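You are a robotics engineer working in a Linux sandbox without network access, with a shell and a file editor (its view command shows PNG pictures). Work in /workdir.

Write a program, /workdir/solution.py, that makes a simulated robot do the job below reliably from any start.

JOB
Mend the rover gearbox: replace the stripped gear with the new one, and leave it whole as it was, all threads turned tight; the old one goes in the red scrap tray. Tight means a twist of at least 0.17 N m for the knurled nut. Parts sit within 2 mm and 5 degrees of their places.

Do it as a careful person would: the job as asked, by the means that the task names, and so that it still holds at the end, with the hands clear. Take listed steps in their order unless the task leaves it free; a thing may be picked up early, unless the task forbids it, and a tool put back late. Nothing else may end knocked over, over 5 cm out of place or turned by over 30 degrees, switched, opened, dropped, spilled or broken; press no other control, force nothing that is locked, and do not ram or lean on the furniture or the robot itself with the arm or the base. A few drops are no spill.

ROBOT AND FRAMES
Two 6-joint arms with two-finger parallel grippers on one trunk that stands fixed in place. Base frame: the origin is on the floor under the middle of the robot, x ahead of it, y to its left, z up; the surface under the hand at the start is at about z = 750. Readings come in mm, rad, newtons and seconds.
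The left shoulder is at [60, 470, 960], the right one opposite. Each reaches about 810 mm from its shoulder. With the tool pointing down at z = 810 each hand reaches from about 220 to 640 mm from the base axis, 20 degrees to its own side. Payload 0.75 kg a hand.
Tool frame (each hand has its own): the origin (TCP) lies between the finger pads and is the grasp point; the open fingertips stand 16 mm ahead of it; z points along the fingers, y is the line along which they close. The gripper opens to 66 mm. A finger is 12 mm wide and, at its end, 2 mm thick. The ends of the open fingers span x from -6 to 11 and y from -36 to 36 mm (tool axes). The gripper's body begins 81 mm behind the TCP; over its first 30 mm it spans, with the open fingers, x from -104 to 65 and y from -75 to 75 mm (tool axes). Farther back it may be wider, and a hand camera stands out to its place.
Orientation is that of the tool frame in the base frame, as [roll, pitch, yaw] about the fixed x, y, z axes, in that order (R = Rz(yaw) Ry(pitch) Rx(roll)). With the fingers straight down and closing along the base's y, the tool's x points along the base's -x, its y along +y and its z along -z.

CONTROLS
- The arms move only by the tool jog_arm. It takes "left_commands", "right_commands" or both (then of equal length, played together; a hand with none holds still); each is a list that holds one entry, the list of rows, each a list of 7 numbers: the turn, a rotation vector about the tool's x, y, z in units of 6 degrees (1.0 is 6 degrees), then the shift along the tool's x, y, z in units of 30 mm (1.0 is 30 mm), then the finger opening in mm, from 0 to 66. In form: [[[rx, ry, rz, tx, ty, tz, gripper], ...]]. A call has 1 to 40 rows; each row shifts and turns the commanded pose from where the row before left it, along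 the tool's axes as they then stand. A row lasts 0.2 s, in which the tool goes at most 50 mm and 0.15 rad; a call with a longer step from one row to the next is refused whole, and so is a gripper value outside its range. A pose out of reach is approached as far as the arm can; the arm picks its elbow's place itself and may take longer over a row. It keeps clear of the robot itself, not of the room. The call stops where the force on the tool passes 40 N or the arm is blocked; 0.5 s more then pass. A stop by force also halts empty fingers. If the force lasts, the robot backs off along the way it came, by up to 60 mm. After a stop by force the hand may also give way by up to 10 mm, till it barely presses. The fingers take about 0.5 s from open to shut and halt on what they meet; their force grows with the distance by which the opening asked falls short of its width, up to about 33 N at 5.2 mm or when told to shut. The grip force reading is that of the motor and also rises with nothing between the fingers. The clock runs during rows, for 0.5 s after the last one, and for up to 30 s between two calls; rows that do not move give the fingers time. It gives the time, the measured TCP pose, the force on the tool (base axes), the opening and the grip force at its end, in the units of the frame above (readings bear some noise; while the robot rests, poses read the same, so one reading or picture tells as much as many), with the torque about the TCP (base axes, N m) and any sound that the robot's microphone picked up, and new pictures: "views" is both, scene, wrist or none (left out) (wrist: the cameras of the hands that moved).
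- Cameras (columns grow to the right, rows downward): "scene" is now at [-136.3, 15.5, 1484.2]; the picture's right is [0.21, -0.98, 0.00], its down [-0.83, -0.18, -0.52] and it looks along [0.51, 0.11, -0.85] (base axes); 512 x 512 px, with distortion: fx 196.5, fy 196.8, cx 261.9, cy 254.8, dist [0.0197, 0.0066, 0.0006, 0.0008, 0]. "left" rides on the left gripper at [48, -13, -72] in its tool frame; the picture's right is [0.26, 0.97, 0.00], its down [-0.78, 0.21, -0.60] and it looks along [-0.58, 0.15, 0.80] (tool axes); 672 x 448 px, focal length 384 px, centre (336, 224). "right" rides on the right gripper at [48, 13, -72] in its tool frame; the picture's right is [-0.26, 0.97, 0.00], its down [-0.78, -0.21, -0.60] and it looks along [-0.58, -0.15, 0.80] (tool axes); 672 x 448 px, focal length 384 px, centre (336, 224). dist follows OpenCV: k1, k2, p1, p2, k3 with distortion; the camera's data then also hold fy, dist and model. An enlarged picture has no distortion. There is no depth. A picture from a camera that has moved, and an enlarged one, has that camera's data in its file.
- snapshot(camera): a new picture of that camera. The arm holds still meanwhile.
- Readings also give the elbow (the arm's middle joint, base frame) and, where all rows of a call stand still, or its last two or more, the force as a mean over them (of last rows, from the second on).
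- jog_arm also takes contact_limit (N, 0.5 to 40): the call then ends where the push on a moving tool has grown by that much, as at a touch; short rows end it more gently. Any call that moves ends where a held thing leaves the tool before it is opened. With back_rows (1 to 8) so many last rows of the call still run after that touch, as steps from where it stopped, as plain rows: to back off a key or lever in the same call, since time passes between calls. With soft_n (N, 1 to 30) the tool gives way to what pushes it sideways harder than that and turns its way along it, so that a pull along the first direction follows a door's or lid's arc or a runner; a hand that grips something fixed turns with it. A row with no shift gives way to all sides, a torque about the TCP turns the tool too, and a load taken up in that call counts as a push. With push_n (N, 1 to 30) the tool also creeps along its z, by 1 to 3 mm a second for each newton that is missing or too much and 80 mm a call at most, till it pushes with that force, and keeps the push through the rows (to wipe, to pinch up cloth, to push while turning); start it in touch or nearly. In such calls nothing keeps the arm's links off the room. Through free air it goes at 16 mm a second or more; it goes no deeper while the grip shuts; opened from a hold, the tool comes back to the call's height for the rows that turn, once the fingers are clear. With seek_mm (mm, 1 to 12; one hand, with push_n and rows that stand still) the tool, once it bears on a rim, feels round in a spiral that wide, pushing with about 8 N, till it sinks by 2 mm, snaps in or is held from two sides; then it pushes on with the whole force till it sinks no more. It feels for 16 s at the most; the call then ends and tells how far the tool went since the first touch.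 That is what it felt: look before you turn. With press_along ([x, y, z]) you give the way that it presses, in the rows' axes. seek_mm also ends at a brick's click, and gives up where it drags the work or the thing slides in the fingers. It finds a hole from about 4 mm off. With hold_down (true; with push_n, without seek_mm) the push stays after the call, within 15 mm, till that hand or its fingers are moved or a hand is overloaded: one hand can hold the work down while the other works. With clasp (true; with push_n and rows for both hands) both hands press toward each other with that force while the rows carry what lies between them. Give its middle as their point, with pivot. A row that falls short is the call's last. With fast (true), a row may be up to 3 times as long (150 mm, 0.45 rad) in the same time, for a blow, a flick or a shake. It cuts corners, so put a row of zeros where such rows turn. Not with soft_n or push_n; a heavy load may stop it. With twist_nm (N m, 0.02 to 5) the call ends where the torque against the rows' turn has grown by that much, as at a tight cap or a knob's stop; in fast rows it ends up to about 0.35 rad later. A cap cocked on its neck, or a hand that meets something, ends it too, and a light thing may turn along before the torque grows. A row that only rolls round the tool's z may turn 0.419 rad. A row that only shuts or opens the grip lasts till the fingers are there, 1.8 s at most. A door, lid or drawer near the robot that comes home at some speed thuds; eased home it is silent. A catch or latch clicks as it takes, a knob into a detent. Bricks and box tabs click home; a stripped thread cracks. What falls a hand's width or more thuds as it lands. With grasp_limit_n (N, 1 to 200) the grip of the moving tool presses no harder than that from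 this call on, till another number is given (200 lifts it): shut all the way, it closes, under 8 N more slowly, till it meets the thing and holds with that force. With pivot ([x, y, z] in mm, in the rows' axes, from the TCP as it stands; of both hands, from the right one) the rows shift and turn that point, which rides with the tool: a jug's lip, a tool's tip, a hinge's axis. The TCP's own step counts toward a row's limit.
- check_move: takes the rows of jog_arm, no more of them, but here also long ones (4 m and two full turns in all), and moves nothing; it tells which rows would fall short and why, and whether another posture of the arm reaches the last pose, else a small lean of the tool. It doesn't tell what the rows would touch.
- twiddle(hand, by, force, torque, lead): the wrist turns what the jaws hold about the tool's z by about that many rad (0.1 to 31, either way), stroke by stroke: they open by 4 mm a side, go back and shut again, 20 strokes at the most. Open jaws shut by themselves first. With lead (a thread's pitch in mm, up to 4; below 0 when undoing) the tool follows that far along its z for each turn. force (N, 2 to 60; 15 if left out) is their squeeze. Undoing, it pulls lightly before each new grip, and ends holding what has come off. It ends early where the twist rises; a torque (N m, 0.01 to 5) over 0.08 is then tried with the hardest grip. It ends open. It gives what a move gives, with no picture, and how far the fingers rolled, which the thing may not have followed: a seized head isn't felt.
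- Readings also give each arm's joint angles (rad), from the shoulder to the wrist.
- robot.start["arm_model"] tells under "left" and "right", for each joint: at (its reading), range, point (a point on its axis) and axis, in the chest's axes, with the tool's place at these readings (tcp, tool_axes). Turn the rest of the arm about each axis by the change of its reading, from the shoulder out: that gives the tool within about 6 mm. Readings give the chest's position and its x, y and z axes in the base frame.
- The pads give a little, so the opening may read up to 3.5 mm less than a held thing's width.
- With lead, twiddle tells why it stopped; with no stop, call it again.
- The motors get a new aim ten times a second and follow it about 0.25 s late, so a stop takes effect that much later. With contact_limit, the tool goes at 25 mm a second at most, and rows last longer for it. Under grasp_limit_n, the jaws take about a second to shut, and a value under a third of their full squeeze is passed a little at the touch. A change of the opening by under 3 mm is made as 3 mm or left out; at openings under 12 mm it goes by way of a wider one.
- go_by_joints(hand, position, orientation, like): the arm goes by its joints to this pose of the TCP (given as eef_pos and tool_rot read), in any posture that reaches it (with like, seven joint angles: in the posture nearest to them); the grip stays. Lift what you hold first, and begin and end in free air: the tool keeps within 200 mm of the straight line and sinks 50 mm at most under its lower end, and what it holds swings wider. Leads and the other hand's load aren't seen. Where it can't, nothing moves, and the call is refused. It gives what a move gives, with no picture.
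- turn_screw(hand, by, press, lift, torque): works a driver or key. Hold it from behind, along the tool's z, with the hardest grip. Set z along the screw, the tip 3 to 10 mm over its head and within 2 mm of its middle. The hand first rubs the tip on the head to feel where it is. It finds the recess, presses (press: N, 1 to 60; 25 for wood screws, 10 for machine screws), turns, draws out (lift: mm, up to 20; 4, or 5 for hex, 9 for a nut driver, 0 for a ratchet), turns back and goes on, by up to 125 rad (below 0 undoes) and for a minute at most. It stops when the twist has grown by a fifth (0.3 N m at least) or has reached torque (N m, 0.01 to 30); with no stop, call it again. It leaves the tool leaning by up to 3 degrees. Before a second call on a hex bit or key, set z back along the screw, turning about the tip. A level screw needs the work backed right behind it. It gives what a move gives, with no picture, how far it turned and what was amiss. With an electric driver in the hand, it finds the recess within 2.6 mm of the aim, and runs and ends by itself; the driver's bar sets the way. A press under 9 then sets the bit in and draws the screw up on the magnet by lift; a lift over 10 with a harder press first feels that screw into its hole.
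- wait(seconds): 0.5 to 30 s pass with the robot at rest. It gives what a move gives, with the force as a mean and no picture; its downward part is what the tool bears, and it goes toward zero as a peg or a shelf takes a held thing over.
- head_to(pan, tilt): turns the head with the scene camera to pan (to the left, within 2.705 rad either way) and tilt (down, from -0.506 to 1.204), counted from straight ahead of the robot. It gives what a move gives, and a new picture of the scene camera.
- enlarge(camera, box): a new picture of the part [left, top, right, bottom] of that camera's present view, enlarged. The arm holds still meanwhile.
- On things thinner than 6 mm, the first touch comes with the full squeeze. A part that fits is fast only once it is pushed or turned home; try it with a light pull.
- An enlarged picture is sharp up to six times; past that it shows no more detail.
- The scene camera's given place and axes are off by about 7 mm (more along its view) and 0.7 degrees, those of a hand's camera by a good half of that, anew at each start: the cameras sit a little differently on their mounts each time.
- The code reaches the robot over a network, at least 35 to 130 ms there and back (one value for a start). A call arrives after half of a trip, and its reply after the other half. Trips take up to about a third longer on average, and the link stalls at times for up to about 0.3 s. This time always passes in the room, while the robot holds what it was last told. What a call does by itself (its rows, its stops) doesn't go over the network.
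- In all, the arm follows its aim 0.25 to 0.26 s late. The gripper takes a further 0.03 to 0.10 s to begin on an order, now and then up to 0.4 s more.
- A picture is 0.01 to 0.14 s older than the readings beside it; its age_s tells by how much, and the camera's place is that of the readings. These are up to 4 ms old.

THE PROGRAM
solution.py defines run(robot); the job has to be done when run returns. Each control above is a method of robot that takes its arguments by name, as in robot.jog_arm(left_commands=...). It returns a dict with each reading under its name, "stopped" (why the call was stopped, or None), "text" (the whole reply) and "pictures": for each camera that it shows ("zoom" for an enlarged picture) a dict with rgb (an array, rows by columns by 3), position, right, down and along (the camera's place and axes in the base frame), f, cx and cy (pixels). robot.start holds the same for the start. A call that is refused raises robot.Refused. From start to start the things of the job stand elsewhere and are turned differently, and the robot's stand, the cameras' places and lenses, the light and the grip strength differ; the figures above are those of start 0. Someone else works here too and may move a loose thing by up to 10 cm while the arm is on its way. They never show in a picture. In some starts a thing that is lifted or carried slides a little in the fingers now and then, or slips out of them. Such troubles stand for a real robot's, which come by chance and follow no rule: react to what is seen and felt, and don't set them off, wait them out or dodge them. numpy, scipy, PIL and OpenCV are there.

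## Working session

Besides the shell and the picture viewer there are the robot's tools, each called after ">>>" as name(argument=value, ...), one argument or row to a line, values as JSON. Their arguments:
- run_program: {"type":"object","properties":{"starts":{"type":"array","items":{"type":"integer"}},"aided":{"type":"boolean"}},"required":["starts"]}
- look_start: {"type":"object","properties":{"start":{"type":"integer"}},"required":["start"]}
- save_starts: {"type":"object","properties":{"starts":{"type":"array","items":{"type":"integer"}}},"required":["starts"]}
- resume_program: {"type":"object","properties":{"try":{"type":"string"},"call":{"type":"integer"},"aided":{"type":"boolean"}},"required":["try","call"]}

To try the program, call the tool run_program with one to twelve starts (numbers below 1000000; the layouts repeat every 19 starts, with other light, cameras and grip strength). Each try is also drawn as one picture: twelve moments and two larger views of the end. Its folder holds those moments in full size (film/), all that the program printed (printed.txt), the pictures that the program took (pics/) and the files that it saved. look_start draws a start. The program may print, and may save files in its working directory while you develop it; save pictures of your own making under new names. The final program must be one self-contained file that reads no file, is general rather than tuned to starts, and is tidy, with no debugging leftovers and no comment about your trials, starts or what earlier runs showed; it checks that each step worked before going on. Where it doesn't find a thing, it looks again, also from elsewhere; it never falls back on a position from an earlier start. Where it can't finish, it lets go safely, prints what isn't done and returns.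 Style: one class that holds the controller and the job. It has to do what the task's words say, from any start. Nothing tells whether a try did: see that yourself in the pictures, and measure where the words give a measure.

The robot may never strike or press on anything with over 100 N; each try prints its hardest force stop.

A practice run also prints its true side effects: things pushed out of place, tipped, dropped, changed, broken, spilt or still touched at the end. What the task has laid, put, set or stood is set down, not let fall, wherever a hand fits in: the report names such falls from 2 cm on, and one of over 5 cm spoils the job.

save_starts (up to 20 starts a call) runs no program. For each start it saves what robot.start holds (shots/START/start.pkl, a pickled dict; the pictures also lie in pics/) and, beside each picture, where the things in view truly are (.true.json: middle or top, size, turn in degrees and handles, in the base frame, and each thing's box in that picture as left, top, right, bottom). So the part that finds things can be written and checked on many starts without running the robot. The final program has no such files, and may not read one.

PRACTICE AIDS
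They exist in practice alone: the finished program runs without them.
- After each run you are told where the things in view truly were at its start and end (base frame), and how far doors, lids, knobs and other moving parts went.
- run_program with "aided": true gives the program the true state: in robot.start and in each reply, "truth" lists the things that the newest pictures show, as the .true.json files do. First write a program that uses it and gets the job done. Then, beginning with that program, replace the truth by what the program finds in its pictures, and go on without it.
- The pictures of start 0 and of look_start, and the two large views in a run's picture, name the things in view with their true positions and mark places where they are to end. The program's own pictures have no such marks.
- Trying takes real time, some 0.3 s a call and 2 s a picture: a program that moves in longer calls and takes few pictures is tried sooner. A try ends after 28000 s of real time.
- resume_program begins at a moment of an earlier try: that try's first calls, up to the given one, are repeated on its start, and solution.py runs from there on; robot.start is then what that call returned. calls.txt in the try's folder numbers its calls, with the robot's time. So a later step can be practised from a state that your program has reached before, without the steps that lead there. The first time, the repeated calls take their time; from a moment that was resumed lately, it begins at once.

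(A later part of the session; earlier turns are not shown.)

>>> run_program(
  starts=[0],
  aided=true,
)

```text
start 0: the program ran to its end; ended at 13 s after 13 calls; force stops 0; side effects: none; picture: runs/003_start0/film.png
truly, at the start (base frame, mm): double gear middle [420.0, 110.0, 827.0], turned -90.0 degrees; new gear middle [372.0, -147.0, 767.0], turned -156.0 degrees; gearbox cover middle [420.0, 95.0, 844.0], turned -90.0 degrees; knurled nut middle [420.0, 167.0, 856.0], turned -90.0 degrees; knurled nut middle [420.0, 23.0, 856.0], turned -90.0 degrees; stripped gear middle [422.0, 75.0, 844.0], turned -90.0 degrees; red scrap tray top [300.0, -9.0, 754.0], turned 9.0 degrees; scrap tray middle [300.0, -9.0, 765.0], turned 9.0 degrees; red jumper lead middle [461.0, 297.0, 752.0]; leaflet middle [656.0, 168.0, 883.0], turned -92.0 degrees; black jumper lead middle [405.0, 540.0, 752.0]
truly, at the end (base frame, mm): double gear middle [420.0, 110.0, 827.0], turned -90.0 degrees; new gear middle [372.0, -147.0, 767.0], turned -156.0 degrees; gearbox cover middle [420.0, 95.0, 844.0], turned -90.0 degrees; knurled nut middle [420.0, 167.0, 856.0], turned -90.0 degrees; knurled nut middle [420.0, 23.0, 856.0], turned -90.0 degrees; stripped gear middle [422.0, 75.0, 844.0], turned -90.0 degrees; red scrap tray top [300.0, -9.0, 754.0], turned 9.0 degrees; red jumper lead middle [461.0, 297.0, 752.0]; leaflet middle [656.0, 168.0, 883.0], turned -92.0 degrees; scrap tray middle [300.0, -9.0, 765.0], turned 9.0 degrees; black jumper lead middle [405.0, 540.0, 752.0]
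left to [ 300.  400. 1000.] err [ 1.8 -1.1  0.7] [-0.32 -0.    0.09] None [2.4, -1.6, 0.7] 1.8
right to [ 300. -330. 1000.] err [-0.6  1.9  0.6] [ 0.09  0.06 -0.21] None [1.9, 1.2, 0.9] 3.6
t: 3.6
left_eef_pos: [300.8, 398.9, 1000.5]
left_tool_rot: [-3.133, 0.0, -3.14]
left_ft_force: [2.6, -0.4, 0.7]
left_wrist_torque: [0.0, 0.01, 0.02]
left_finger_gap: 65.9
left_grasp_force: 0.0
left_joint angles: [0.281, -0.335, 0.0, 2.117, 0.009, 1.36, 0.279]
left_elbow: [19.0, 481.9, 1263.0]
right_eef_pos: [299.4, -328.1, 1000.6]
right_tool_rot: [3.14, -0.001, 3.138]
right_ft_force: [1.9, 1.2, 0.9]
right_wrist_torque: [-0.06, 0.06, -0.03]
right_finger_gap: 65.9
right_grasp_force: 0.1
right_joint angles: [0.532, -0.243, 0.0, 2.033, 0.003, 1.353, 0.534]
right_elbow: [47.9, -477.1, 1266.0]
right joints allow a turn about the tool's z of: [2.443, -3.491]
chest position: [0.0, -0.1, 959.9]
chest axes: [[1.0, 0.0, 0.0], [0.0, 1.0, 0.0], [0.0, 0.0, 1.0]]
head pan, tilt: [0.216, 1.025]
4.46 times; it has an f, cx and cy of its own
left to [ 370.  160. 1000.] err [-3.9  5.  -3.1] [0.63 0.37 0.02] None [-1.8, 2.3, -1.1] 5.8
left to [330.  95. 900.] err [ 5.2 -0.4  1.3] [ 0.38 -0.69 -0.38] None [-2.0, 4.3, 0.5] 7.2
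left to [300.  95. 830.] err [ 0.2 -5.9  3.9] [-0.81  0.07  0.52] None [0.8, -1.4, -0.3] 8.7
left to [330.  95. 920.] err [-1.7  2.8 -4.8] [ 0.49 -0.52 -0.09] None [-2.5, 3.1, -0.5] 10.1
left to [420. 167. 920.] err [-1.6 -0.4 -1.3] [ 0.09  0.4  -0.09] None [-2.7, 2.3, -0.5] 11.3
left to [420. 167. 920.] err [-1.3 -1.6 -0.1] [-0.26  0.69 -0.2 ] None [-3.3, 2.6, 0.1] 12.2
left to [420. 167. 890.] err [ 4.3 -3.3  5.8] [-0.61 -0.52  0.02] None [0.5, -0.5, 0.5] 13.0
t: 13.0
left_eef_pos: [424.3, 163.7, 895.8]
left_tool_rot: [-3.131, 0.009, 3.142]
left_ft_force: [0.5, -0.5, 0.5]
left_wrist_torque: [-0.01, 0.02, 0.0]
left_finger_gap: 65.9
left_grasp_force: 0.0
left_joint angles: [0.698, 0.482, 0.0, 1.44, 0.003, 1.21, 0.695]
left_elbow: [207.1, 346.9, 1198.0]
right_eef_pos: [298.2, -329.0, 999.7]
right_tool_rot: [3.138, -0.003, 3.14]
right_ft_force: [1.8, 1.5, 0.6]
right_wrist_torque: [0.0, 0.05, -0.02]
right_finger_gap: 65.9
right_grasp_force: 0.1
right_joint angles: [0.531, -0.246, 0.0, 2.039, 0.005, 1.351, 0.532]
right_elbow: [47.0, -478.0, 1265.0]
left joints allow a turn about the tool's z of: [3.665, -2.269]
chest position: [0.0, -0.1, 959.9]
chest axes: [[1.0, 0.0, 0.0], [0.0, 1.0, 0.0], [0.0, 0.0, 1.0]]
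head pan, tilt: [0.216, 1.025]
```

```bash
cd /workdir; ls -R runs/003_start0; cat runs/003_start0/calls.txt | cut -c1-250
```

```text
runs/003_start0:
calls.txt
film
film.png
pics
printed.txt
solution.py

runs/003_start0/film:
00_0s.png
01_0s.png
02_4s.png
03_4s.png
04_4s.png
05_4s.png
06_9s.png
07_9s.png
08_9s.png
09_9s.png
10_13s.png
11_13s.png

runs/003_start0/pics:
000_left.json
000_left.png
000_right.json
000_right.png
000_scene.json
000_scene.png
002_right.json
002_right.png
002_scene.json
002_scene.png
003_zoom.json
003_zoom.png
004_zoom.json
004_zoom.png
005_left.json
005_left.png
006_zoom.json
006_zoom.png
007_left.json
007_left.png
008_zoom.json
008_zoom.png
009_left.json
009_left.png
012_left.json
012_left.png
013_left.json
013_left.png
014_left.json
014_left.png
1 1.8 s jog_arm
2 3.6 s jog_arm
3 3.7 s enlarge
4 3.8 s enlarge
5 5.8 s jog_arm
6 5.8 s enlarge
7 7.2 s jog_arm
8 7.3 s enlarge
9 8.7 s jog_arm
10 10.1 s jog_arm
11 11.3 s jog_arm
12 12.2 s jog_arm
13 13.0 s jog_arm
```

View /workdir/runs/003_start0/film.png

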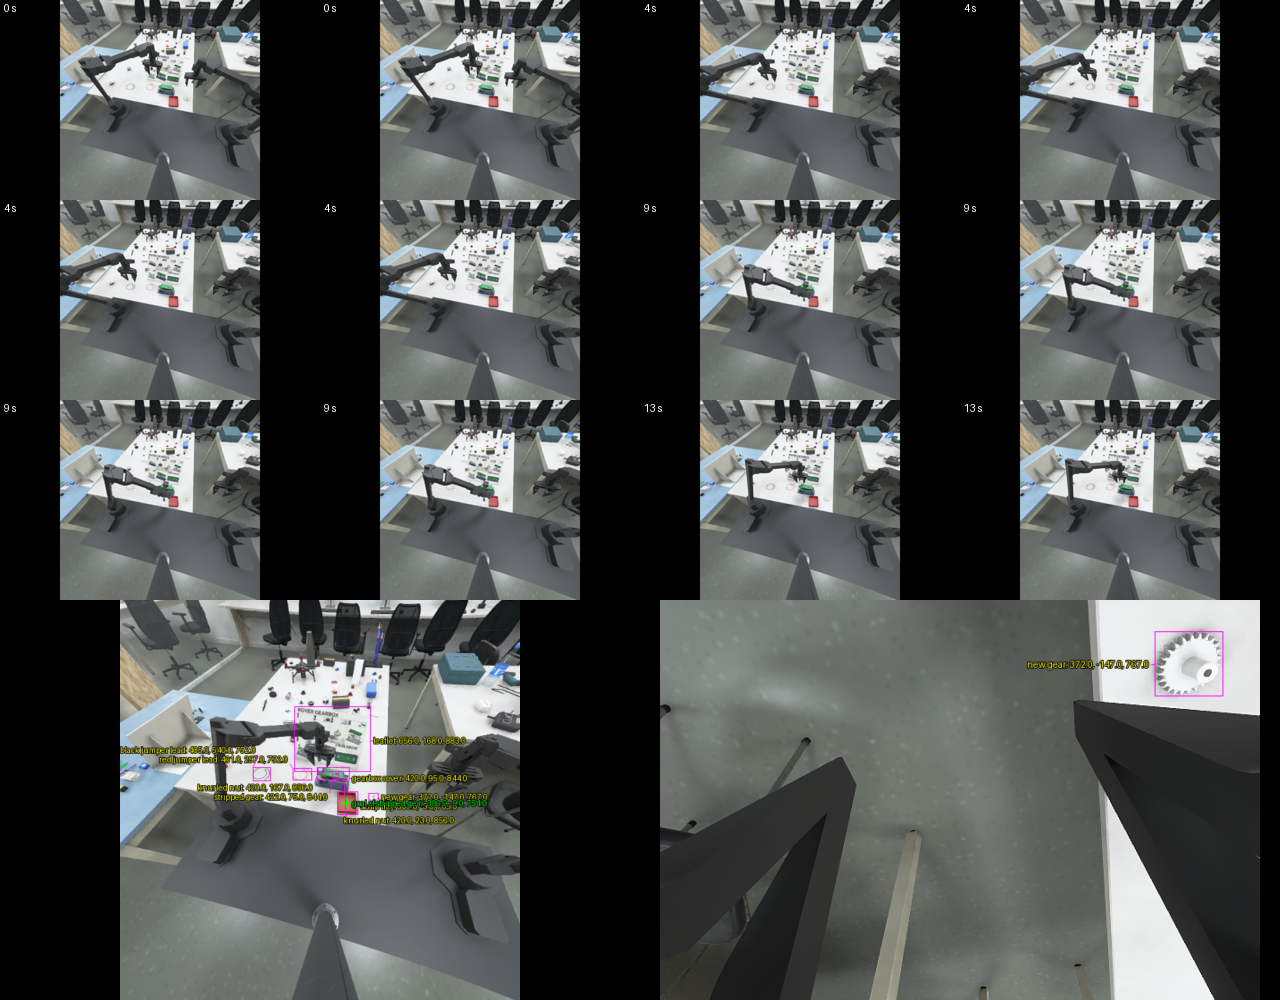

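View /workdir/runs/003_start0/pics/003_zoom.png

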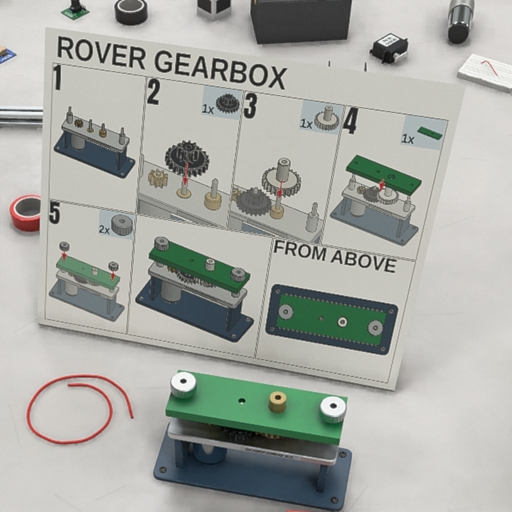

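View /workdir/runs/003_start0/pics/004_zoom.png

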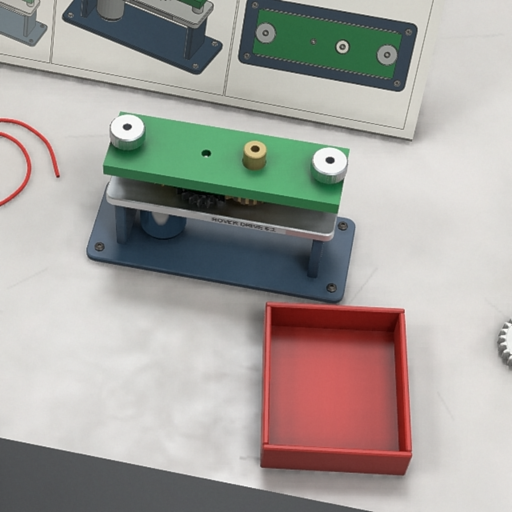

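```bash
cd /workdir; cat > mont.py <<'E'
import sys,cv2,numpy as np,os
def mont(files,out,cols=2,scale=1.0,labels=None):
    ims=[cv2.imread(f) if isinstance(f,str) else f for f in files]
    ims=[cv2.resize(i,None,fx=scale,fy=scale,interpolation=cv2.INTER_AREA if scale<1 else cv2.INTER_CUBIC) for i in ims]
    H=max(i.shape[0] for i in ims);W=max(i.shape[1] for i in ims)
    rows=(len(ims)+cols-1)//cols
    g=np.zeros((rows*H,cols*W,3),np.uint8)
    for k,i in enumerate(ims):
        i=i.copy()
        lab=labels[k] if labels else ('/'.join(files[k].split('/')[-3:]).replace('/pics','')[:-4] if isinstance(files[k],str) else str(k))
        cv2.putText(i,lab,(3,14),0,.45,(0,0,0),3);cv2.putText(i,lab,(3,14),0,.45,(0,255,255),1)
        g[k//cols*H:k//cols*H+i.shape[0],k%cols*W:k%cols*W+i.shape[1]]=i
    cv2.imwrite(out,g)
if __name__=='__main__':
    mont(sys.argv[3:],'/workdir/pics/m.png',int(sys.argv[1]),float(sys.argv[2]))
E
cd runs/003_start0/pics; python3 /workdir/mont.py 2 1 005_left.png 006_zoom.png 007_left.png 008_zoom.png 009_left.png 014_left.png; cat 003_zoom.json 006_zoom.json
```

```text
{"position": [-136.3, 15.5, 1484.2], "right": [0.2144, -0.9767, 0.0], "down": [-0.8342, -0.1831, -0.5201], "along": [0.508, 0.1115, -0.8541], "f": 876.9, "cx": 209.1, "cy": 553.4, "age_s": 0.051}{"position": [292.2, 165.6, 1042.7], "right": [-0.0618, 0.9934, -0.0966], "down": [0.4837, 0.1145, 0.8677], "along": [0.873, 0.0069, -0.4876], "f": 767.3, "cx": 336.0, "cy": 448.0, "age_s": 0.026}
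```

View /workdir/pics/m.png

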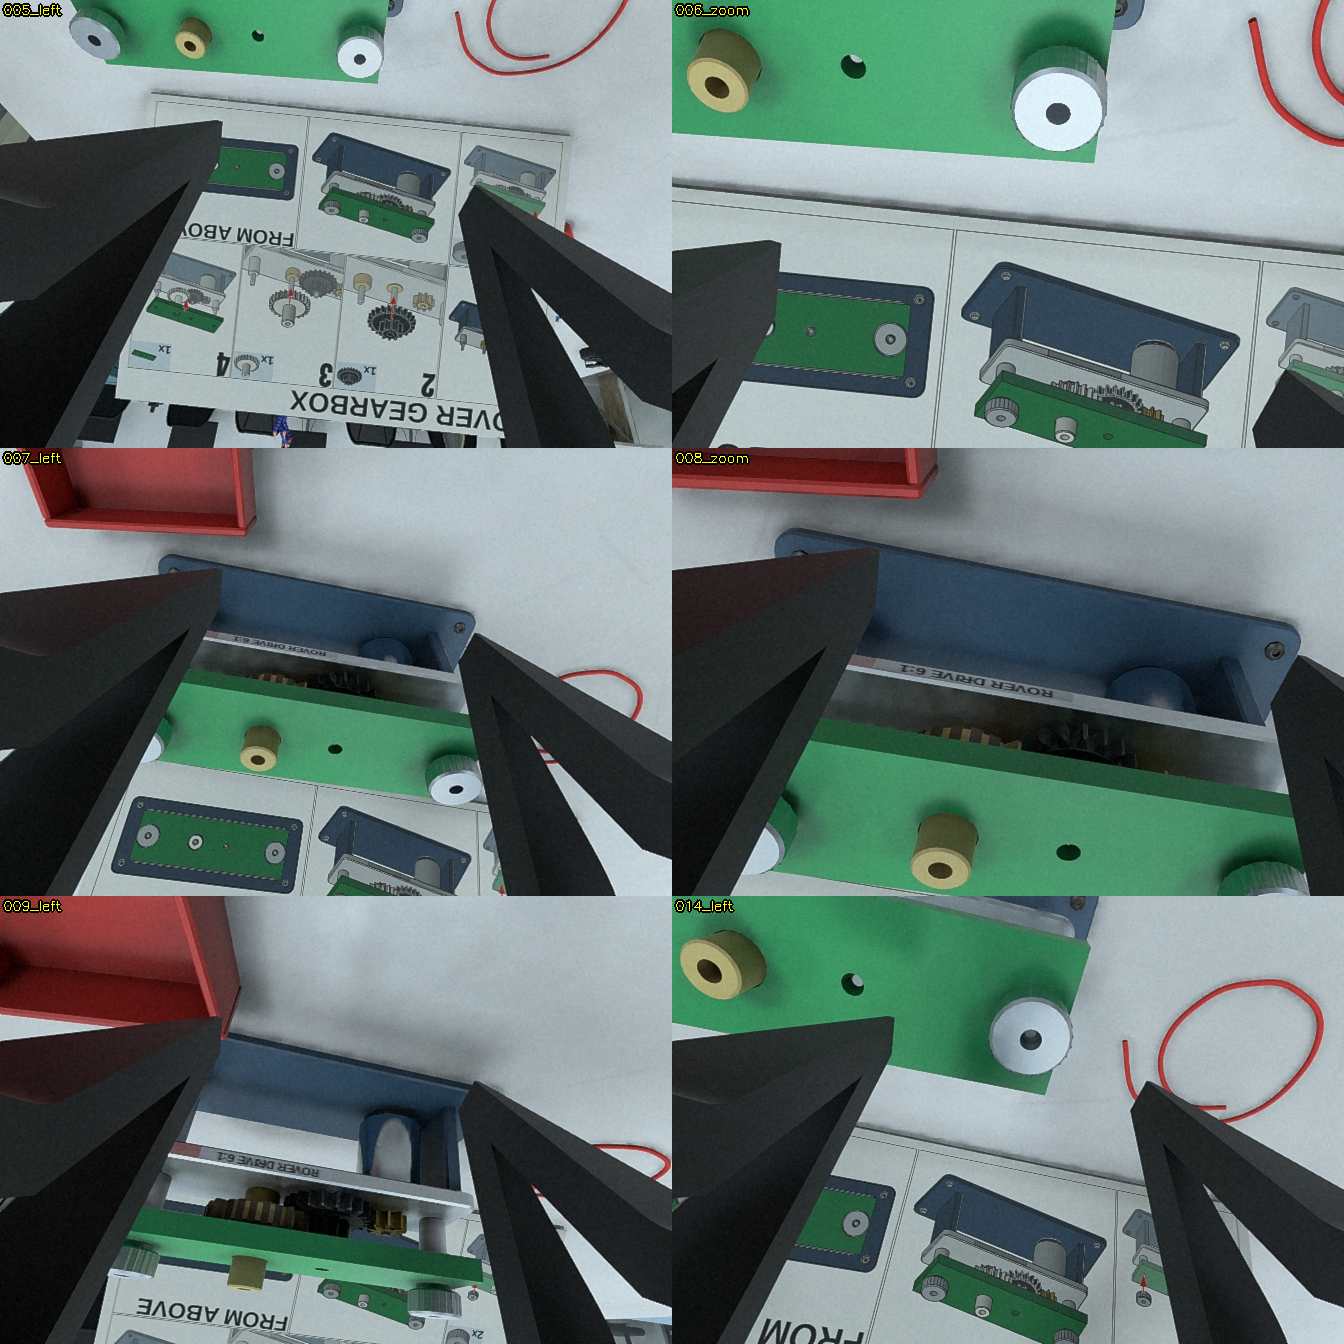

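```bash
cd /workdir; python3 - <<'E'
import pickle,json,numpy as np
np.set_printoptions(suppress=True,linewidth=200)
for s in range(19):
    d=pickle.load(open(f'shots/{s}/start.pkl','rb'))
    th={}
    for c in ['scene','left','right']:
        for t in json.load(open(f'shots/{s}/pics/000_{c}.true.json'))['things']: th[t['name']]=t
    c=np.array(th['gearbox cover']['centre'])
    out=[]
    for h in ['left','right']:
        sh=np.array(d['arm_model'][h]['point'][1])+d['chest position']
        def dist(p,z): 
            return int(np.linalg.norm(np.array([p[0],p[1],z+199.6])-sh))
        out.append((h[0],sh.round().tolist(),[dist(c+[0,y,0],880) for y in (72,-20,-72)],'new',dist(th['new gear']['centre'],790),'tray',dist(th['scrap tray']['centre'],800)))
    p=d['pictures']
    print(s,*out,'f',p['left']['f'],p['right']['f'],p['scene']['f'],p['scene']['position'],p['left']['rgb'].shape)
E
```

```text
0 ('l', [60.0, 470.0, 960.0], [485, 547, 586], 'new', 691, 'tray', 537) ('r', [60.0, -470.0, 960.0], [741, 664, 622], 'new', 450, 'tray', 521) f 383.6 383.6 196.5 [-136.3   15.5 1484.2] (448, 672, 3)
1 ('l', [60.0, 470.0, 960.0], [484, 555, 597], 'new', 605, 'tray', 687) ('r', [60.0, -470.0, 960.0], [674, 596, 553], 'new', 393, 'tray', 436) f 383.6 383.6 222.3 [-130.3   -1.2 1488.8] (448, 672, 3)
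2 ('l', [60.0, 470.0, 960.0], [554, 616, 655], 'new', 475, 'tray', 704) ('r', [60.0, -470.0, 960.0], [725, 653, 615], 'new', 677, 'tray', 482) f 383.6 383.6 246.7 [-129.4  -18.8 1492.6] (448, 672, 3)
3 ('l', [60.0, 470.0, 960.0], [485, 547, 586], 'new', 452, 'tray', 720) ('r', [60.0, -470.0, 960.0], [741, 664, 622], 'new', 637, 'tray', 525) f 383.6 383.6 254.7 [-138.1    1.9 1480.7] (448, 672, 3)
4 ('l', [60.0, 470.0, 960.0], [484, 555, 597], 'new', 506, 'tray', 663) ('r', [60.0, -470.0, 960.0], [674, 596, 553], 'new', 533, 'tray', 440) f 383.6 383.6 236.0 [-140.4   12.3 1479.7] (448, 672, 3)
5 ('l', [60.0, 470.0, 960.0], [484, 555, 597], 'new', 449, 'tray', 602) ('r', [60.0, -470.0, 960.0], [674, 596, 553], 'new', 607, 'tray', 429) f 383.6 383.6 218.5 [-127.1  -20.3 1496.1] (448, 672, 3)
6 ('l', [60.0, 470.0, 960.0], [485, 547, 586], 'new', 524, 'tray', 643) ('r', [60.0, -470.0, 960.0], [741, 664, 622], 'new', 766, 'tray', 513) f 383.6 383.6 193.8 [-126.8  -12.2 1494.3] (448, 672, 3)
7 ('l', [60.0, 470.0, 960.0], [523, 581, 618], 'new', 426, 'tray', 636) ('r', [60.0, -470.0, 960.0], [766, 692, 652], 'new', 688, 'tray', 523) f 383.6 383.6 262.2 [-119.5    4.  1504.1] (448, 672, 3)
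8 ('l', [60.0, 470.0, 960.0], [484, 555, 597], 'new', 501, 'tray', 717) ('r', [60.0, -470.0, 960.0], [674, 596, 553], 'new', 523, 'tray', 466) f 383.6 383.6 203.2 [-139.2    8.  1480.2] (448, 672, 3)
9 ('l', [60.0, 470.0, 960.0], [472, 519, 550], 'new', 445, 'tray', 630) ('r', [60.0, -470.0, 960.0], [851, 773, 730], 'new', 678, 'tray', 619) f 383.6 383.6 236.0 [-122.7    3.9 1498.9] (448, 672, 3)
10 ('l', [60.0, 470.0, 960.0], [553, 616, 655], 'new', 495, 'tray', 711) ('r', [60.0, -470.0, 960.0], [726, 653, 615], 'new', 584, 'tray', 427) f 383.6 383.6 217.0 [-124.5   -2.8 1496.3] (448, 672, 3)
11 ('l', [60.0, 470.0, 960.0], [485, 547, 586], 'new', 496, 'tray', 693) ('r', [60.0, -470.0, 960.0], [741, 664, 622], 'new', 589, 'tray', 546) f 383.6 383.6 197.5 [-117.6    7.4 1508. ] (448, 672, 3)
12 ('l', [60.0, 470.0, 960.0], [518, 584, 625], 'new', 424, 'tray', 726) ('r', [60.0, -470.0, 960.0], [698, 623, 583], 'new', 733, 'tray', 460) f 383.6 383.6 233.3 [-129.7    2.1 1489.5] (448, 672, 3)
13 ('l', [60.0, 470.0, 960.0], [485, 547, 586], 'new', 482, 'tray', 656) ('r', [60.0, -470.0, 960.0], [741, 663, 621], 'new', 573, 'tray', 473) f 383.6 383.6 189.4 [-129.9   -4.7 1489.4] (448, 672, 3)
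14 ('l', [60.0, 470.0, 960.0], [485, 547, 586], 'new', 436, 'tray', 617) ('r', [60.0, -470.0, 960.0], [741, 663, 621], 'new', 670, 'tray', 504) f 383.6 383.6 220.0 [-118.6  -10.2 1506.5] (448, 672, 3)
15 ('l', [60.0, 470.0, 960.0], [523, 581, 618], 'new', 530, 'tray', 685) ('r', [60.0, -470.0, 960.0], [766, 692, 652], 'new', 622, 'tray', 476) f 383.6 383.6 230.3 [-119.2   17.6 1507.7] (448, 672, 3)
16 ('l', [60.0, 470.0, 960.0], [485, 547, 586], 'new', 426, 'tray', 663) ('r', [60.0, -470.0, 960.0], [741, 664, 622], 'new', 644, 'tray', 474) f 383.6 383.6 230.1 [-130.3    5.2 1489.1] (448, 672, 3)
17 ('l', [60.0, 470.0, 960.0], [522, 596, 640], 'new', 487, 'tray', 771) ('r', [60.0, -470.0, 960.0], [631, 555, 514], 'new', 514, 'tray', 381) f 383.6 383.6 185.6 [-147.7  -23.9 1476.4] (448, 672, 3)
18 ('l', [60.0, 470.0, 960.0], [554, 616, 655], 'new', 720, 'tray', 762) ('r', [60.0, -470.0, 960.0], [725, 653, 615], 'new', 429, 'tray', 541) f 383.6 383.6 205.8 [-140.3  -13.4 1479.9] (448, 672, 3)
```

```bash
cd /workdir; cat > solution.py <<'E'
import numpy as np, cv2, pickle
from scipy.spatial.transform import Rotation as Rot
np.set_printoptions(suppress=True,linewidth=200)
class J:
    def __init__(s, robot):
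        s.r=robot; s.o=robot.start; s.grip={'left':66,'right':66}
        s.cmd={h:s.pose(h) for h in s.grip}
    def pose(s,h):
        return np.array(s.o[h+'_eef_pos'],float), Rot.from_euler('xyz',s.o[h+'_tool_rot']).as_matrix()
    def rows(s,h,p,R,step=40,turn=0.13):
        p0,R0=s.cmd[h]
        rv=Rot.from_matrix(R0.T@R).as_rotvec()
        n=int(max(1,np.ceil(np.linalg.norm(p-p0)/step),np.ceil(np.linalg.norm(rv)/turn)))
        out=[];Rc=R0
        for i in range(n):
            out.append([*(rv/n/np.radians(6)),*(Rc.T@(p-p0)/n/30),s.grip[h]])
            Rc=Rc@Rot.from_rotvec(rv/n).as_matrix()
        s.cmd[h]=(p,R)
        return [[float(v) for v in r] for r in out]
    def rep(s,h,tag=''):
        q,Q=s.pose(h);p,R=s.cmd[h]
        print(tag,h[0],p.round(1),'err',(q-p).round(1),np.degrees(Rot.from_matrix(Q@R.T).as_rotvec()).round(2),s.o['stopped'],s.o[h+'_ft_force'],s.o[h+'_wrist_torque'],s.o['t'])
    def move(s,h,p,R,**k):
        p=np.array(p,float)
        s.o=s.r.jog_arm(**{h+'_commands':[s.rows(h,p,R)]},**k)
        s.rep(h)
        return s.o
    def path(s,h,ps,**k):
        rows=[]
        for p,R in ps: rows+=s.rows(h,np.array(p,float),R)
        s.o=s.r.jog_arm(**{h+'_commands':[rows]},**k)
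        s.rep(h,'path')
def down(yaw=0,pitch=0):
    return (Rot.from_euler('z',yaw,degrees=True)*Rot.from_euler('y',pitch,degrees=True)).as_matrix()@np.diag([-1.,1,-1])
def run(robot):
    j=J(robot)
    j.move('right',[300,-330,1000],down())
    h='left'
    P=np.array([420,100,930.]);R=down()
    j.move(h,P,R)
    for i in range(2): j.move(h,P,R)
    j.o=robot.wait(seconds=3);j.rep(h,'wait')
    for ax in range(3):
        print('axis',ax)
        for k in [1,2,3,4,6,8,10,8,6,4,2,0,-2,-4,0]:
            j.move(h,P+np.eye(3)[ax]*k,R)
    print('dither')
    for d in ([1,0,0],[0,1,0],[0,0,1],[1,1,1]):
        d=np.array(d,float)
        j.move(h,P+[30,20,20],R)
        j.path(h,[(P+d*a,R) for a in (8,8,-6,-6,5,5,-4,-4,3,3,-2,-2,1,1,0)])
    print('slow')
    j.move(h,P+[0,0,20],R)
    j.path(h,[(P+[0,0,20-k],R) for k in range(21)])
    j.o=robot.wait(seconds=5);j.rep(h,'wait')
    print(j.o['text'])
    print(robot.check_move(left_commands=[[[0,0,0,-2,-4,0,66]]])['text'])
E
```

```text
(no output)
```

>>> run_program(
  starts=[0],
)

```text
start 0: the program ran to its end; ended at 74 s after 62 calls; force stops 0; side effects: none; picture: runs/004_start0/film.png
truly, at the start (base frame, mm): double gear middle [420.0, 110.0, 827.0], turned -90.0 degrees; new gear middle [372.0, -147.0, 767.0], turned -156.0 degrees; gearbox cover middle [420.0, 95.0, 844.0], turned -90.0 degrees; knurled nut middle [420.0, 167.0, 856.0], turned -90.0 degrees; knurled nut middle [420.0, 23.0, 856.0], turned -90.0 degrees; stripped gear middle [422.0, 75.0, 844.0], turned -90.0 degrees; red scrap tray top [300.0, -9.0, 754.0], turned 9.0 degrees; scrap tray middle [300.0, -9.0, 765.0], turned 9.0 degrees; red jumper lead middle [461.0, 297.0, 752.0]; leaflet middle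 [656.0, 168.0, 883.0], turned -92.0 degrees; black jumper lead middle [405.0, 540.0, 752.0]
truly, at the end (base frame, mm): double gear middle [420.0, 110.0, 827.0], turned -90.0 degrees; new gear middle [372.0, -147.0, 767.0], turned -156.0 degrees; gearbox cover middle [420.0, 95.0, 844.0], turned -90.0 degrees; knurled nut middle [420.0, 167.0, 856.0], turned -90.0 degrees; knurled nut middle [420.0, 23.0, 856.0], turned -90.0 degrees; stripped gear middle [422.0, 75.0, 844.0], turned -90.0 degrees; red scrap tray top [300.0, -9.0, 754.0], turned 9.0 degrees; scrap tray middle [300.0, -9.0, 765.0], turned 9.0 degrees; leaflet middle [656.0, 168.0, 883.0], turned -92.0 degrees; red jumper lead middle [461.0, 297.0, 752.0]
-2.0, 2.0] [0.01, 0.02, -0.02] 41.6
 l [420. 100. 928.] err [ 1.4 -1.3 -0.2] [0.21 0.23 0.03] None [3.6, -2.1, 1.0] [0.04, 0.0, -0.02] 42.4
 l [420. 100. 926.] err [ 1.6 -1.5  1. ] [0.09 0.11 0.03] None [2.1, -1.2, 1.6] [-0.01, 0.0, 0.0] 43.2
 l [420. 100. 930.] err [ 1.  -0.7 -3.3] [0.32 0.34 0.03] None [2.0, -1.1, 0.1] [-0.01, -0.01, 0.0] 44.0
dither
 l [450. 120. 950.] err [-1.1  0.4 -0.5] [0.32 0.29 0.32] None [-4.4, 4.0, -0.8] [-0.01, -0.01, 0.03] 45.0
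path l [420. 100. 930.] err [-0.4  0.2 -3.8] [ 0.61  0.57 -0.04] None [-1.3, 1.2, 0.3] [0.01, 0.0, -0.01] 48.6
 l [450. 120. 950.] err [-1.5  0.8  0. ] [0.21 0.29 0.32] None [-4.2, 3.8, -1.0] [-0.02, -0.03, 0.07] 49.5
path l [420. 100. 930.] err [ 0.9 -0.5 -3.1] [0.32 0.29 0.03] None [0.9, -1.8, 0.0] [0.0, 0.03, 0.02] 53.1
 l [450. 120. 950.] err [-1.   0.8  0.5] [0.21 0.29 0.26] None [-4.1, 3.8, -0.4] [-0.02, -0.02, 0.03] 54.1
path l [420. 100. 930.] err [-1.2 -0.8 -8.8] [ 1.01  0.86 -0.33] None [2.3, -2.4, -0.7] [-0.01, 0.03, -0.02] 57.7
 l [450. 120. 950.] err [-1.   0.8  0.7] [0.21 0.29 0.26] None [-4.8, 4.1, -2.5] [-0.04, -0.04, 0.01] 58.7
path l [420. 100. 930.] err [ 0.   0.  -9.3] [0.89 0.92 0.02] None [3.6, -3.8, 0.0] [0.04, 0.01, 0.02] 62.3
slow
 l [420. 100. 950.] err [ -1.1   1.1 -13.7] [1.29 1.32 0.02] None [0.4, -0.3, -2.0] [-0.02, -0.03, 0.06] 63.1
path l [420. 100. 930.] err [ 1.7 -1.7 -1.6] [0.32 0.17 0.03] None [3.0, -3.5, 1.5] [0.02, 0.04, -0.01] 67.8
wait l [420. 100. 930.] err [ 1.3 -1.3 -2. ] [0.32 0.29 0.03] None [2.1, -1.6, 1.4] [0.01, -0.02, -0.02] 73.4
t: 73.4
left_eef_pos: [421.3, 98.7, 928.0]
left_tool_rot: [3.136, -0.005, -3.141]
left_ft_force: [2.1, -1.6, 1.4]
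left_mean force: [2.33, -2.5, 0.67]
left_wrist_torque: [0.01, -0.02, -0.02]
left_finger_gap: 65.9
left_grasp_force: 0.1
left_joint angles: [0.799, 0.618, 0.0, 1.093, 0.0, 1.438, 0.798]
left_elbow: [214.9, 311.1, 1169.8]
right_eef_pos: [298.8, -328.8, 1000.4]
right_tool_rot: [3.135, 0.0, -3.141]
right_ft_force: [0.2, 0.2, 0.0]
right_mean force: [0.22, 0.19, 0.0]
right_wrist_torque: [-0.05, 0.02, 0.01]
right_finger_gap: 65.9
right_grasp_force: 0.0
right_joint angles: [0.531, -0.248, 0.0, 2.039, 0.007, 1.349, 0.529]
right_elbow: [46.1, -478.2, 1265.1]
chest position: [0.0, -0.1, 959.9]
chest axes: [[1.0, 0.0, 0.0], [0.0, 1.0, 0.0], [0.0, 0.0, 1.0]]
head pan, tilt: [0.216, 1.025]
left hand would fall short: row 1 (row 1: the arm is stretched; short by 69.0 mm and 0.0 rad; no clear posture reaches the last pose from here)
```

```bash
cd /workdir; head -56 runs/004_start0/printed.txt | cut -c1-110
```

```text
 r [ 300. -330. 1000.] err [0.9 3.1 0.6] [ 0.21 -0.   -0.09] None [2.1, 1.3, 0.3] [-0.02, -0.01, -0.02] 1.8
 l [420. 100. 930.] err [-0.7  4.5  0.8] [0.38 0.52 0.02] None [-4.3, 3.4, -1.0] [0.05, 0.03, -0.05] 3.4
 l [420. 100. 930.] err [0.2 3.2 0.6] [ 0.32  0.4  -0.02] None [-3.6, 4.3, -0.2] [0.0, 0.01, -0.04] 4.2
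 l [420. 100. 930.] err [0.2 3.1 0.7] [ 0.32  0.29 -0.03] None [-3.3, 3.7, -0.8] [0.02, 0.03, -0.05] 5.0
wait l [420. 100. 930.] err [0.2 2.8 0.9] [ 0.21  0.29 -0.03] None [-2.4, 4.4, -0.9] [0.0, 0.03, -0.04] 8.5
axis 0
 l [421. 100. 930.] err [-0.3  2.3  0.9] [ 0.21  0.29 -0.03] None [-3.5, 4.1, -1.0] [-0.03, 0.02, -0.02] 9.3
 l [422. 100. 930.] err [-0.7  1.7  0.9] [ 0.21  0.29 -0.03] None [-3.6, 4.4, -1.5] [-0.05, -0.02, -0.02] 10.1
 l [423. 100. 930.] err [-1.   0.9  1. ] [ 0.21  0.29 -0.03] None [-4.2, 4.4, -0.7] [-0.03, -0.02, 0.01] 10.9
 l [424. 100. 930.] err [-1.5  0.4  1.1] [ 0.21  0.29 -0.03] None [-4.8, 4.1, -0.3] [-0.03, -0.01, 0.02] 11.7
 l [426. 100. 930.] err [-2.4 -0.3  1.3] [ 0.21  0.29 -0.03] None [-4.8, 4.8, -1.6] [-0.02, -0.05, -0.01] 12.5
 l [428. 100. 930.] err [-2.9 -0.6  1.3] [ 0.21  0.29 -0.03] None [-4.7, 3.3, -0.9] [-0.04, -0.02, 0.05] 13.2
 l [430. 100. 930.] err [-2.8 -0.9  0.4] [ 0.32  0.29 -0.03] None [-4.4, 4.0, -1.5] [-0.05, -0.03, 0.06] 14.0
 l [428. 100. 930.] err [-0.3 -1.3  0.4] [ 0.21  0.23 -0.03] None [-0.5, 0.2, 0.2] [0.01, 0.01, 0.06] 14.8
 l [426. 100. 930.] err [ 1.4 -1.1 -1. ] [ 0.21  0.23 -0.03] None [2.5, -3.0, 1.2] [-0.02, 0.03, 0.02] 15.6
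 l [424. 100. 930.] err [ 2.4  0.  -4. ] [0.43 0.52 0.02] None [3.5, -3.0, 1.1] [0.06, 0.05, -0.04] 16.4
 l [422. 100. 930.] err [ 3.1  1.3 -7.1] [0.61 0.69 0.09] None [4.4, -5.6, 0.5] [0.0, 0.02, -0.01] 17.2
 l [420. 100. 930.] err [ 2.9  0.7 -9.8] [ 0.78  0.8  -0.03] None [4.8, -5.1, 0.2] [0.0, 0.04, -0.03] 18.0
 l [418. 100. 930.] err [ 2.9  0.7 -9.2] [ 0.78  0.8  -0.03] None [4.8, -5.0, 0.0] [0.01, 0.07, -0.06] 18.8
 l [416. 100. 930.] err [ 3.4  0.6 -9. ] [0.78 0.8  0.09] None [4.9, -3.9, 0.7] [0.01, 0.04, -0.02] 19.5
 l [420. 100. 930.] err [-1.4  0.8 -7.5] [0.89 0.92 0.08] None [-2.1, 1.0, -2.3] [-0.04, 0.01, -0.02] 20.3
axis 1
 l [420. 101. 930.] err [-1.3 -0.3 -7.3] [0.89 0.92 0.08] None [0.5, 0.0, -0.9] [0.02, 0.06, 0.0] 21.1
 l [420. 102. 930.] err [-0.9 -1.6 -7.2] [0.72 0.8  0.09] None [2.7, -3.7, -0.2] [0.0, 0.08, 0.02] 21.9
 l [420. 103. 930.] err [-0.6 -2.5 -7. ] [0.72 0.69 0.09] None [4.4, -4.8, 0.7] [0.03, 0.08, 0.07] 22.7
 l [420. 104. 930.] err [ 0.  -3.  -6.9] [0.72 0.69 0.02] None [3.3, -4.4, 0.5] [-0.01, 0.0, 0.01] 23.5
 l [420. 106. 930.] err [-1.  -3.1 -8.6] [ 0.78  0.8  -0.04] None [3.7, -5.5, 0.4] [-0.01, 0.03, 0.05] 24.2
 l [420. 108. 930.] err [-0.5 -2.8 -8.4] [ 0.78  0.8  -0.04] None [3.6, -4.9, 0.1] [-0.01, 0.02, 0.03] 25.0
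 l [420. 110. 930.] err [-0.2 -2.5 -8.9] [ 0.78  0.8  -0.04] None [4.5, -4.3, -0.1] [0.0, 0.02, 0.05] 25.8
 l [420. 108. 930.] err [-0.7  0.  -9. ] [ 0.89  0.92 -0.04] None [-0.9, -0.7, -0.7] [-0.06, -0.02, 0.01] 26.6
 l [420. 106. 930.] err [-0.6  1.9 -7.6] [ 0.89  0.92 -0.04] None [-2.2, 1.4, -1.1] [0.0, 0.0, 0.01] 27.4
 l [420. 104. 930.] err [ 0.4  2.7 -4.8] [ 0.72  0.69 -0.03] None [-3.0, 3.0, -1.1] [-0.01, -0.06, -0.02] 28.2
 l [420. 102. 930.] err [ 1.2  3.2 -2.3] [0.38 0.52 0.09] None [-3.4, 4.1, -1.7] [-0.04, -0.02, -0.03] 29.0
 l [420. 100. 930.] err [0.5 3.  0.1] [ 0.21  0.29 -0.03] None [-4.2, 4.6, -0.2] [-0.02, -0.03, -0.06] 29.8
 l [420.  98. 930.] err [0.8 1.9 0.2] [ 0.21  0.17 -0.03] None [-4.2, 4.7, -0.9] [-0.06, 0.02, -0.04] 30.5
 l [420.  96. 930.] err [1.8 2.4 0.2] [0.21 0.17 0.09] None [-4.5, 4.0, -0.9] [-0.03, -0.02, -0.02] 31.3
 l [420. 100. 930.] err [ 1.7 -1.9 -1. ] [0.09 0.17 0.09] None [2.1, -3.0, 1.2] [0.01, 0.0, 0.02] 32.1
axis 2
 l [420. 100. 931.] err [ 1.5 -1.7 -2.5] [0.21 0.17 0.09] None [1.7, -1.3, 0.3] [-0.04, -0.04, 0.0] 32.9
 l [420. 100. 932.] err [ 1.3 -1.2 -3.2] [0.32 0.29 0.09] None [1.0, -1.2, 0.3] [-0.05, 0.02, 0.0] 33.7
 l [420. 100. 933.] err [ 0.5 -0.6 -4.2] [0.49 0.52 0.09] None [1.0, 0.1, -1.1] [-0.03, 0.01, 0.01] 34.5
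 l [420. 100. 934.] err [ 0.1  0.1 -5.1] [0.72 0.69 0.09] None [-1.6, 0.6, -0.7] [-0.04, -0.03, -0.01] 35.2
 l [420. 100. 936.] err [-0.3  0.6 -7. ] [0.78 0.8  0.09] None [-0.2, -0.3, -1.2] [-0.04, -0.08, -0.02] 36.0
 l [420. 100. 938.] err [-0.6  0.8 -8. ] [0.89 0.92 0.08] None [-2.4, 1.3, -1.0] [-0.04, 0.01, 0.03] 36.8
 l [420. 100. 940.] err [-1.2  1.1 -9.1] [ 1.01  0.92 -0.04] None [-0.8, 1.0, -2.2] [-0.05, 0.02, 0.0] 37.6
 l [420. 100. 938.] err [-1.   0.9 -6.9] [ 0.89  0.92 -0.04] None [-0.9, 0.8, -0.6] [0.02, 0.02, -0.03] 38.4
 l [420. 100. 936.] err [ 0.1 -0.2 -4.6] [ 0.61  0.57 -0.03] None [2.4, -2.3, -0.7] [0.03, 0.03, 0.03] 39.2
 l [420. 100. 934.] err [ 1.2 -1.1 -2.7] [ 0.38  0.4  -0.04] None [3.6, -2.9, -0.1] [0.03, 0.02, -0.01] 40.1
 l [420. 100. 932.] err [ 1.6 -1.6 -1.2] [0.21 0.23 0.03] None [3.3, -2.2, 0.6] [0.04, 0.02, -0.01] 40.8
 l [420. 100. 930.] err [ 2.  -2.   0.5] [0.09 0.11 0.03] None [2.3, -2.0, 2.0] [0.01, 0.02, -0.02] 41.6
 l [420. 100. 928.] err [ 1.4 -1.3 -0.2] [0.21 0.23 0.03] None [3.6, -2.1, 1.0] [0.04, 0.0, -0.02] 42.4
 l [420. 100. 926.] err [ 1.6 -1.5  1. ] [0.09 0.11 0.03] None [2.1, -1.2, 1.6] [-0.01, 0.0, 0.0] 43.2
 l [420. 100. 930.] err [ 1.  -0.7 -3.3] [0.32 0.34 0.03] None [2.0, -1.1, 0.1] [-0.01, -0.01, 0.0] 44.0
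dither
 l [450. 120. 950.] err [-1.1  0.4 -0.5] [0.32 0.29 0.32] None [-4.4, 4.0, -0.8] [-0.01, -0.01, 0.03] 45.0
path l [420. 100. 930.] err [-0.4  0.2 -3.8] [ 0.61  0.57 -0.04] None [-1.3, 1.2, 0.3] [0.01, 0.0, -0.01] 48.6
```

```bash
cd /workdir; df -h . | tail -1; mkdir -p dev; cat > dev/base0.py <<'E'
import numpy as np, cv2, pickle, os
from scipy.spatial.transform import Rotation as Rot
np.set_printoptions(suppress=True,linewidth=200)
class J:
    def __init__(s, robot):
        s.r=robot; s.o=robot.start; s.grip={'left':66,'right':66}
        s.cmd={h:s.pose(h) for h in s.grip}; s.log=[robot.start]
    def pose(s,h):
        return np.array(s.o[h+'_eef_pos'],float), Rot.from_euler('xyz',s.o[h+'_tool_rot']).as_matrix()
    def rows(s,h,p,R,step=40,turn=0.13):
        p0,R0=s.cmd[h]
        rv=Rot.from_matrix(R0.T@R).as_rotvec()
        n=int(max(1,np.ceil(np.linalg.norm(p-p0)/step),np.ceil(np.linalg.norm(rv)/turn)))
        out=[];Rc=R0
        for i in range(n):
            out.append([*(rv/n/np.radians(6)),*(Rc.T@(p-p0)/n/30),s.grip[h]])
            Rc=Rc@Rot.from_rotvec(rv/n).as_matrix()
        s.cmd[h]=(p,R)
        return [[float(v) for v in r] for r in out]
    def rep(s,h,tag=''):
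        q,Q=s.pose(h);p,R=s.cmd[h]
        s.o['cmd']=dict(s.cmd); s.o['hand']=h; s.log.append(s.o)
        print(tag,h[0],p.round(1),'err',(q-p).round(1),np.degrees(Rot.from_matrix(Q@R.T).as_rotvec()).round(2),s.o['stopped'],s.o[h+'_ft_force'],s.o[h+'_wrist_torque'],s.o['t'])
    def move(s,h,p,R,still=1,**k):
        p=np.array(p,float)
        s.o=s.r.jog_arm(**{h+'_commands':[s.rows(h,p,R)+[[0,0,0,0,0,0,s.grip[h]]]*still]},**k)
        s.rep(h)
        return s.o
    def save(s): pickle.dump(s.log,open('log.pkl','wb'))
def down(yaw=0,pitch=0):
    return (Rot.from_euler('z',yaw,degrees=True)*Rot.from_euler('y',pitch,degrees=True)).as_matrix()@np.diag([-1.,1,-1])
E
cat dev/base0.py - > solution.py <<'E'
def run(robot):
    j=J(robot)
    T=robot.start['truth']; T=T['things'] if isinstance(T,dict) else T
    C=np.array([t for t in T if t['name']=='gearbox cover'][0]['centre']); C[2]=0
    for h,sg,o in (('left',1,'right'),('right',-1,'left')):
        j.move(o,[300,-sg*330,1000],down())
        for g in (66,40,20,0):
            j.grip[h]=g
            j.move(h,[300,300,900] if sg>0 else [300,-100,900],down(),still=3,views='wrist')
        j.grip[h]=66
        for d,yaw,pit in [((0,0,980),0,0),((0,0,920),0,0),((0,sg*72,905),0,0),((0,sg*72,905),-45,0),((0,sg*72,905),-90,0),((0,sg*72,905),45,0),((0,sg*72,905),90,0),((0,sg*40,930),sg*130,0),((0,sg*40,930),0,0),((0,sg*40,930),-sg*130,0),
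                          ((0,-sg*30,905),-sg*45,-10),((-60,0,920),0,-20),((-80,0,900),0,0),((0,sg*130,900),-sg*80,0),((-20,sg*30,1020),-sg*20,10),((0,sg*60,930),0,0)]:
            j.move(h,C+d,down(yaw,pit),views='wrist')
    j.save()
E
```

```text
/dev/vda        252G  1.4G   80G   2% /
```

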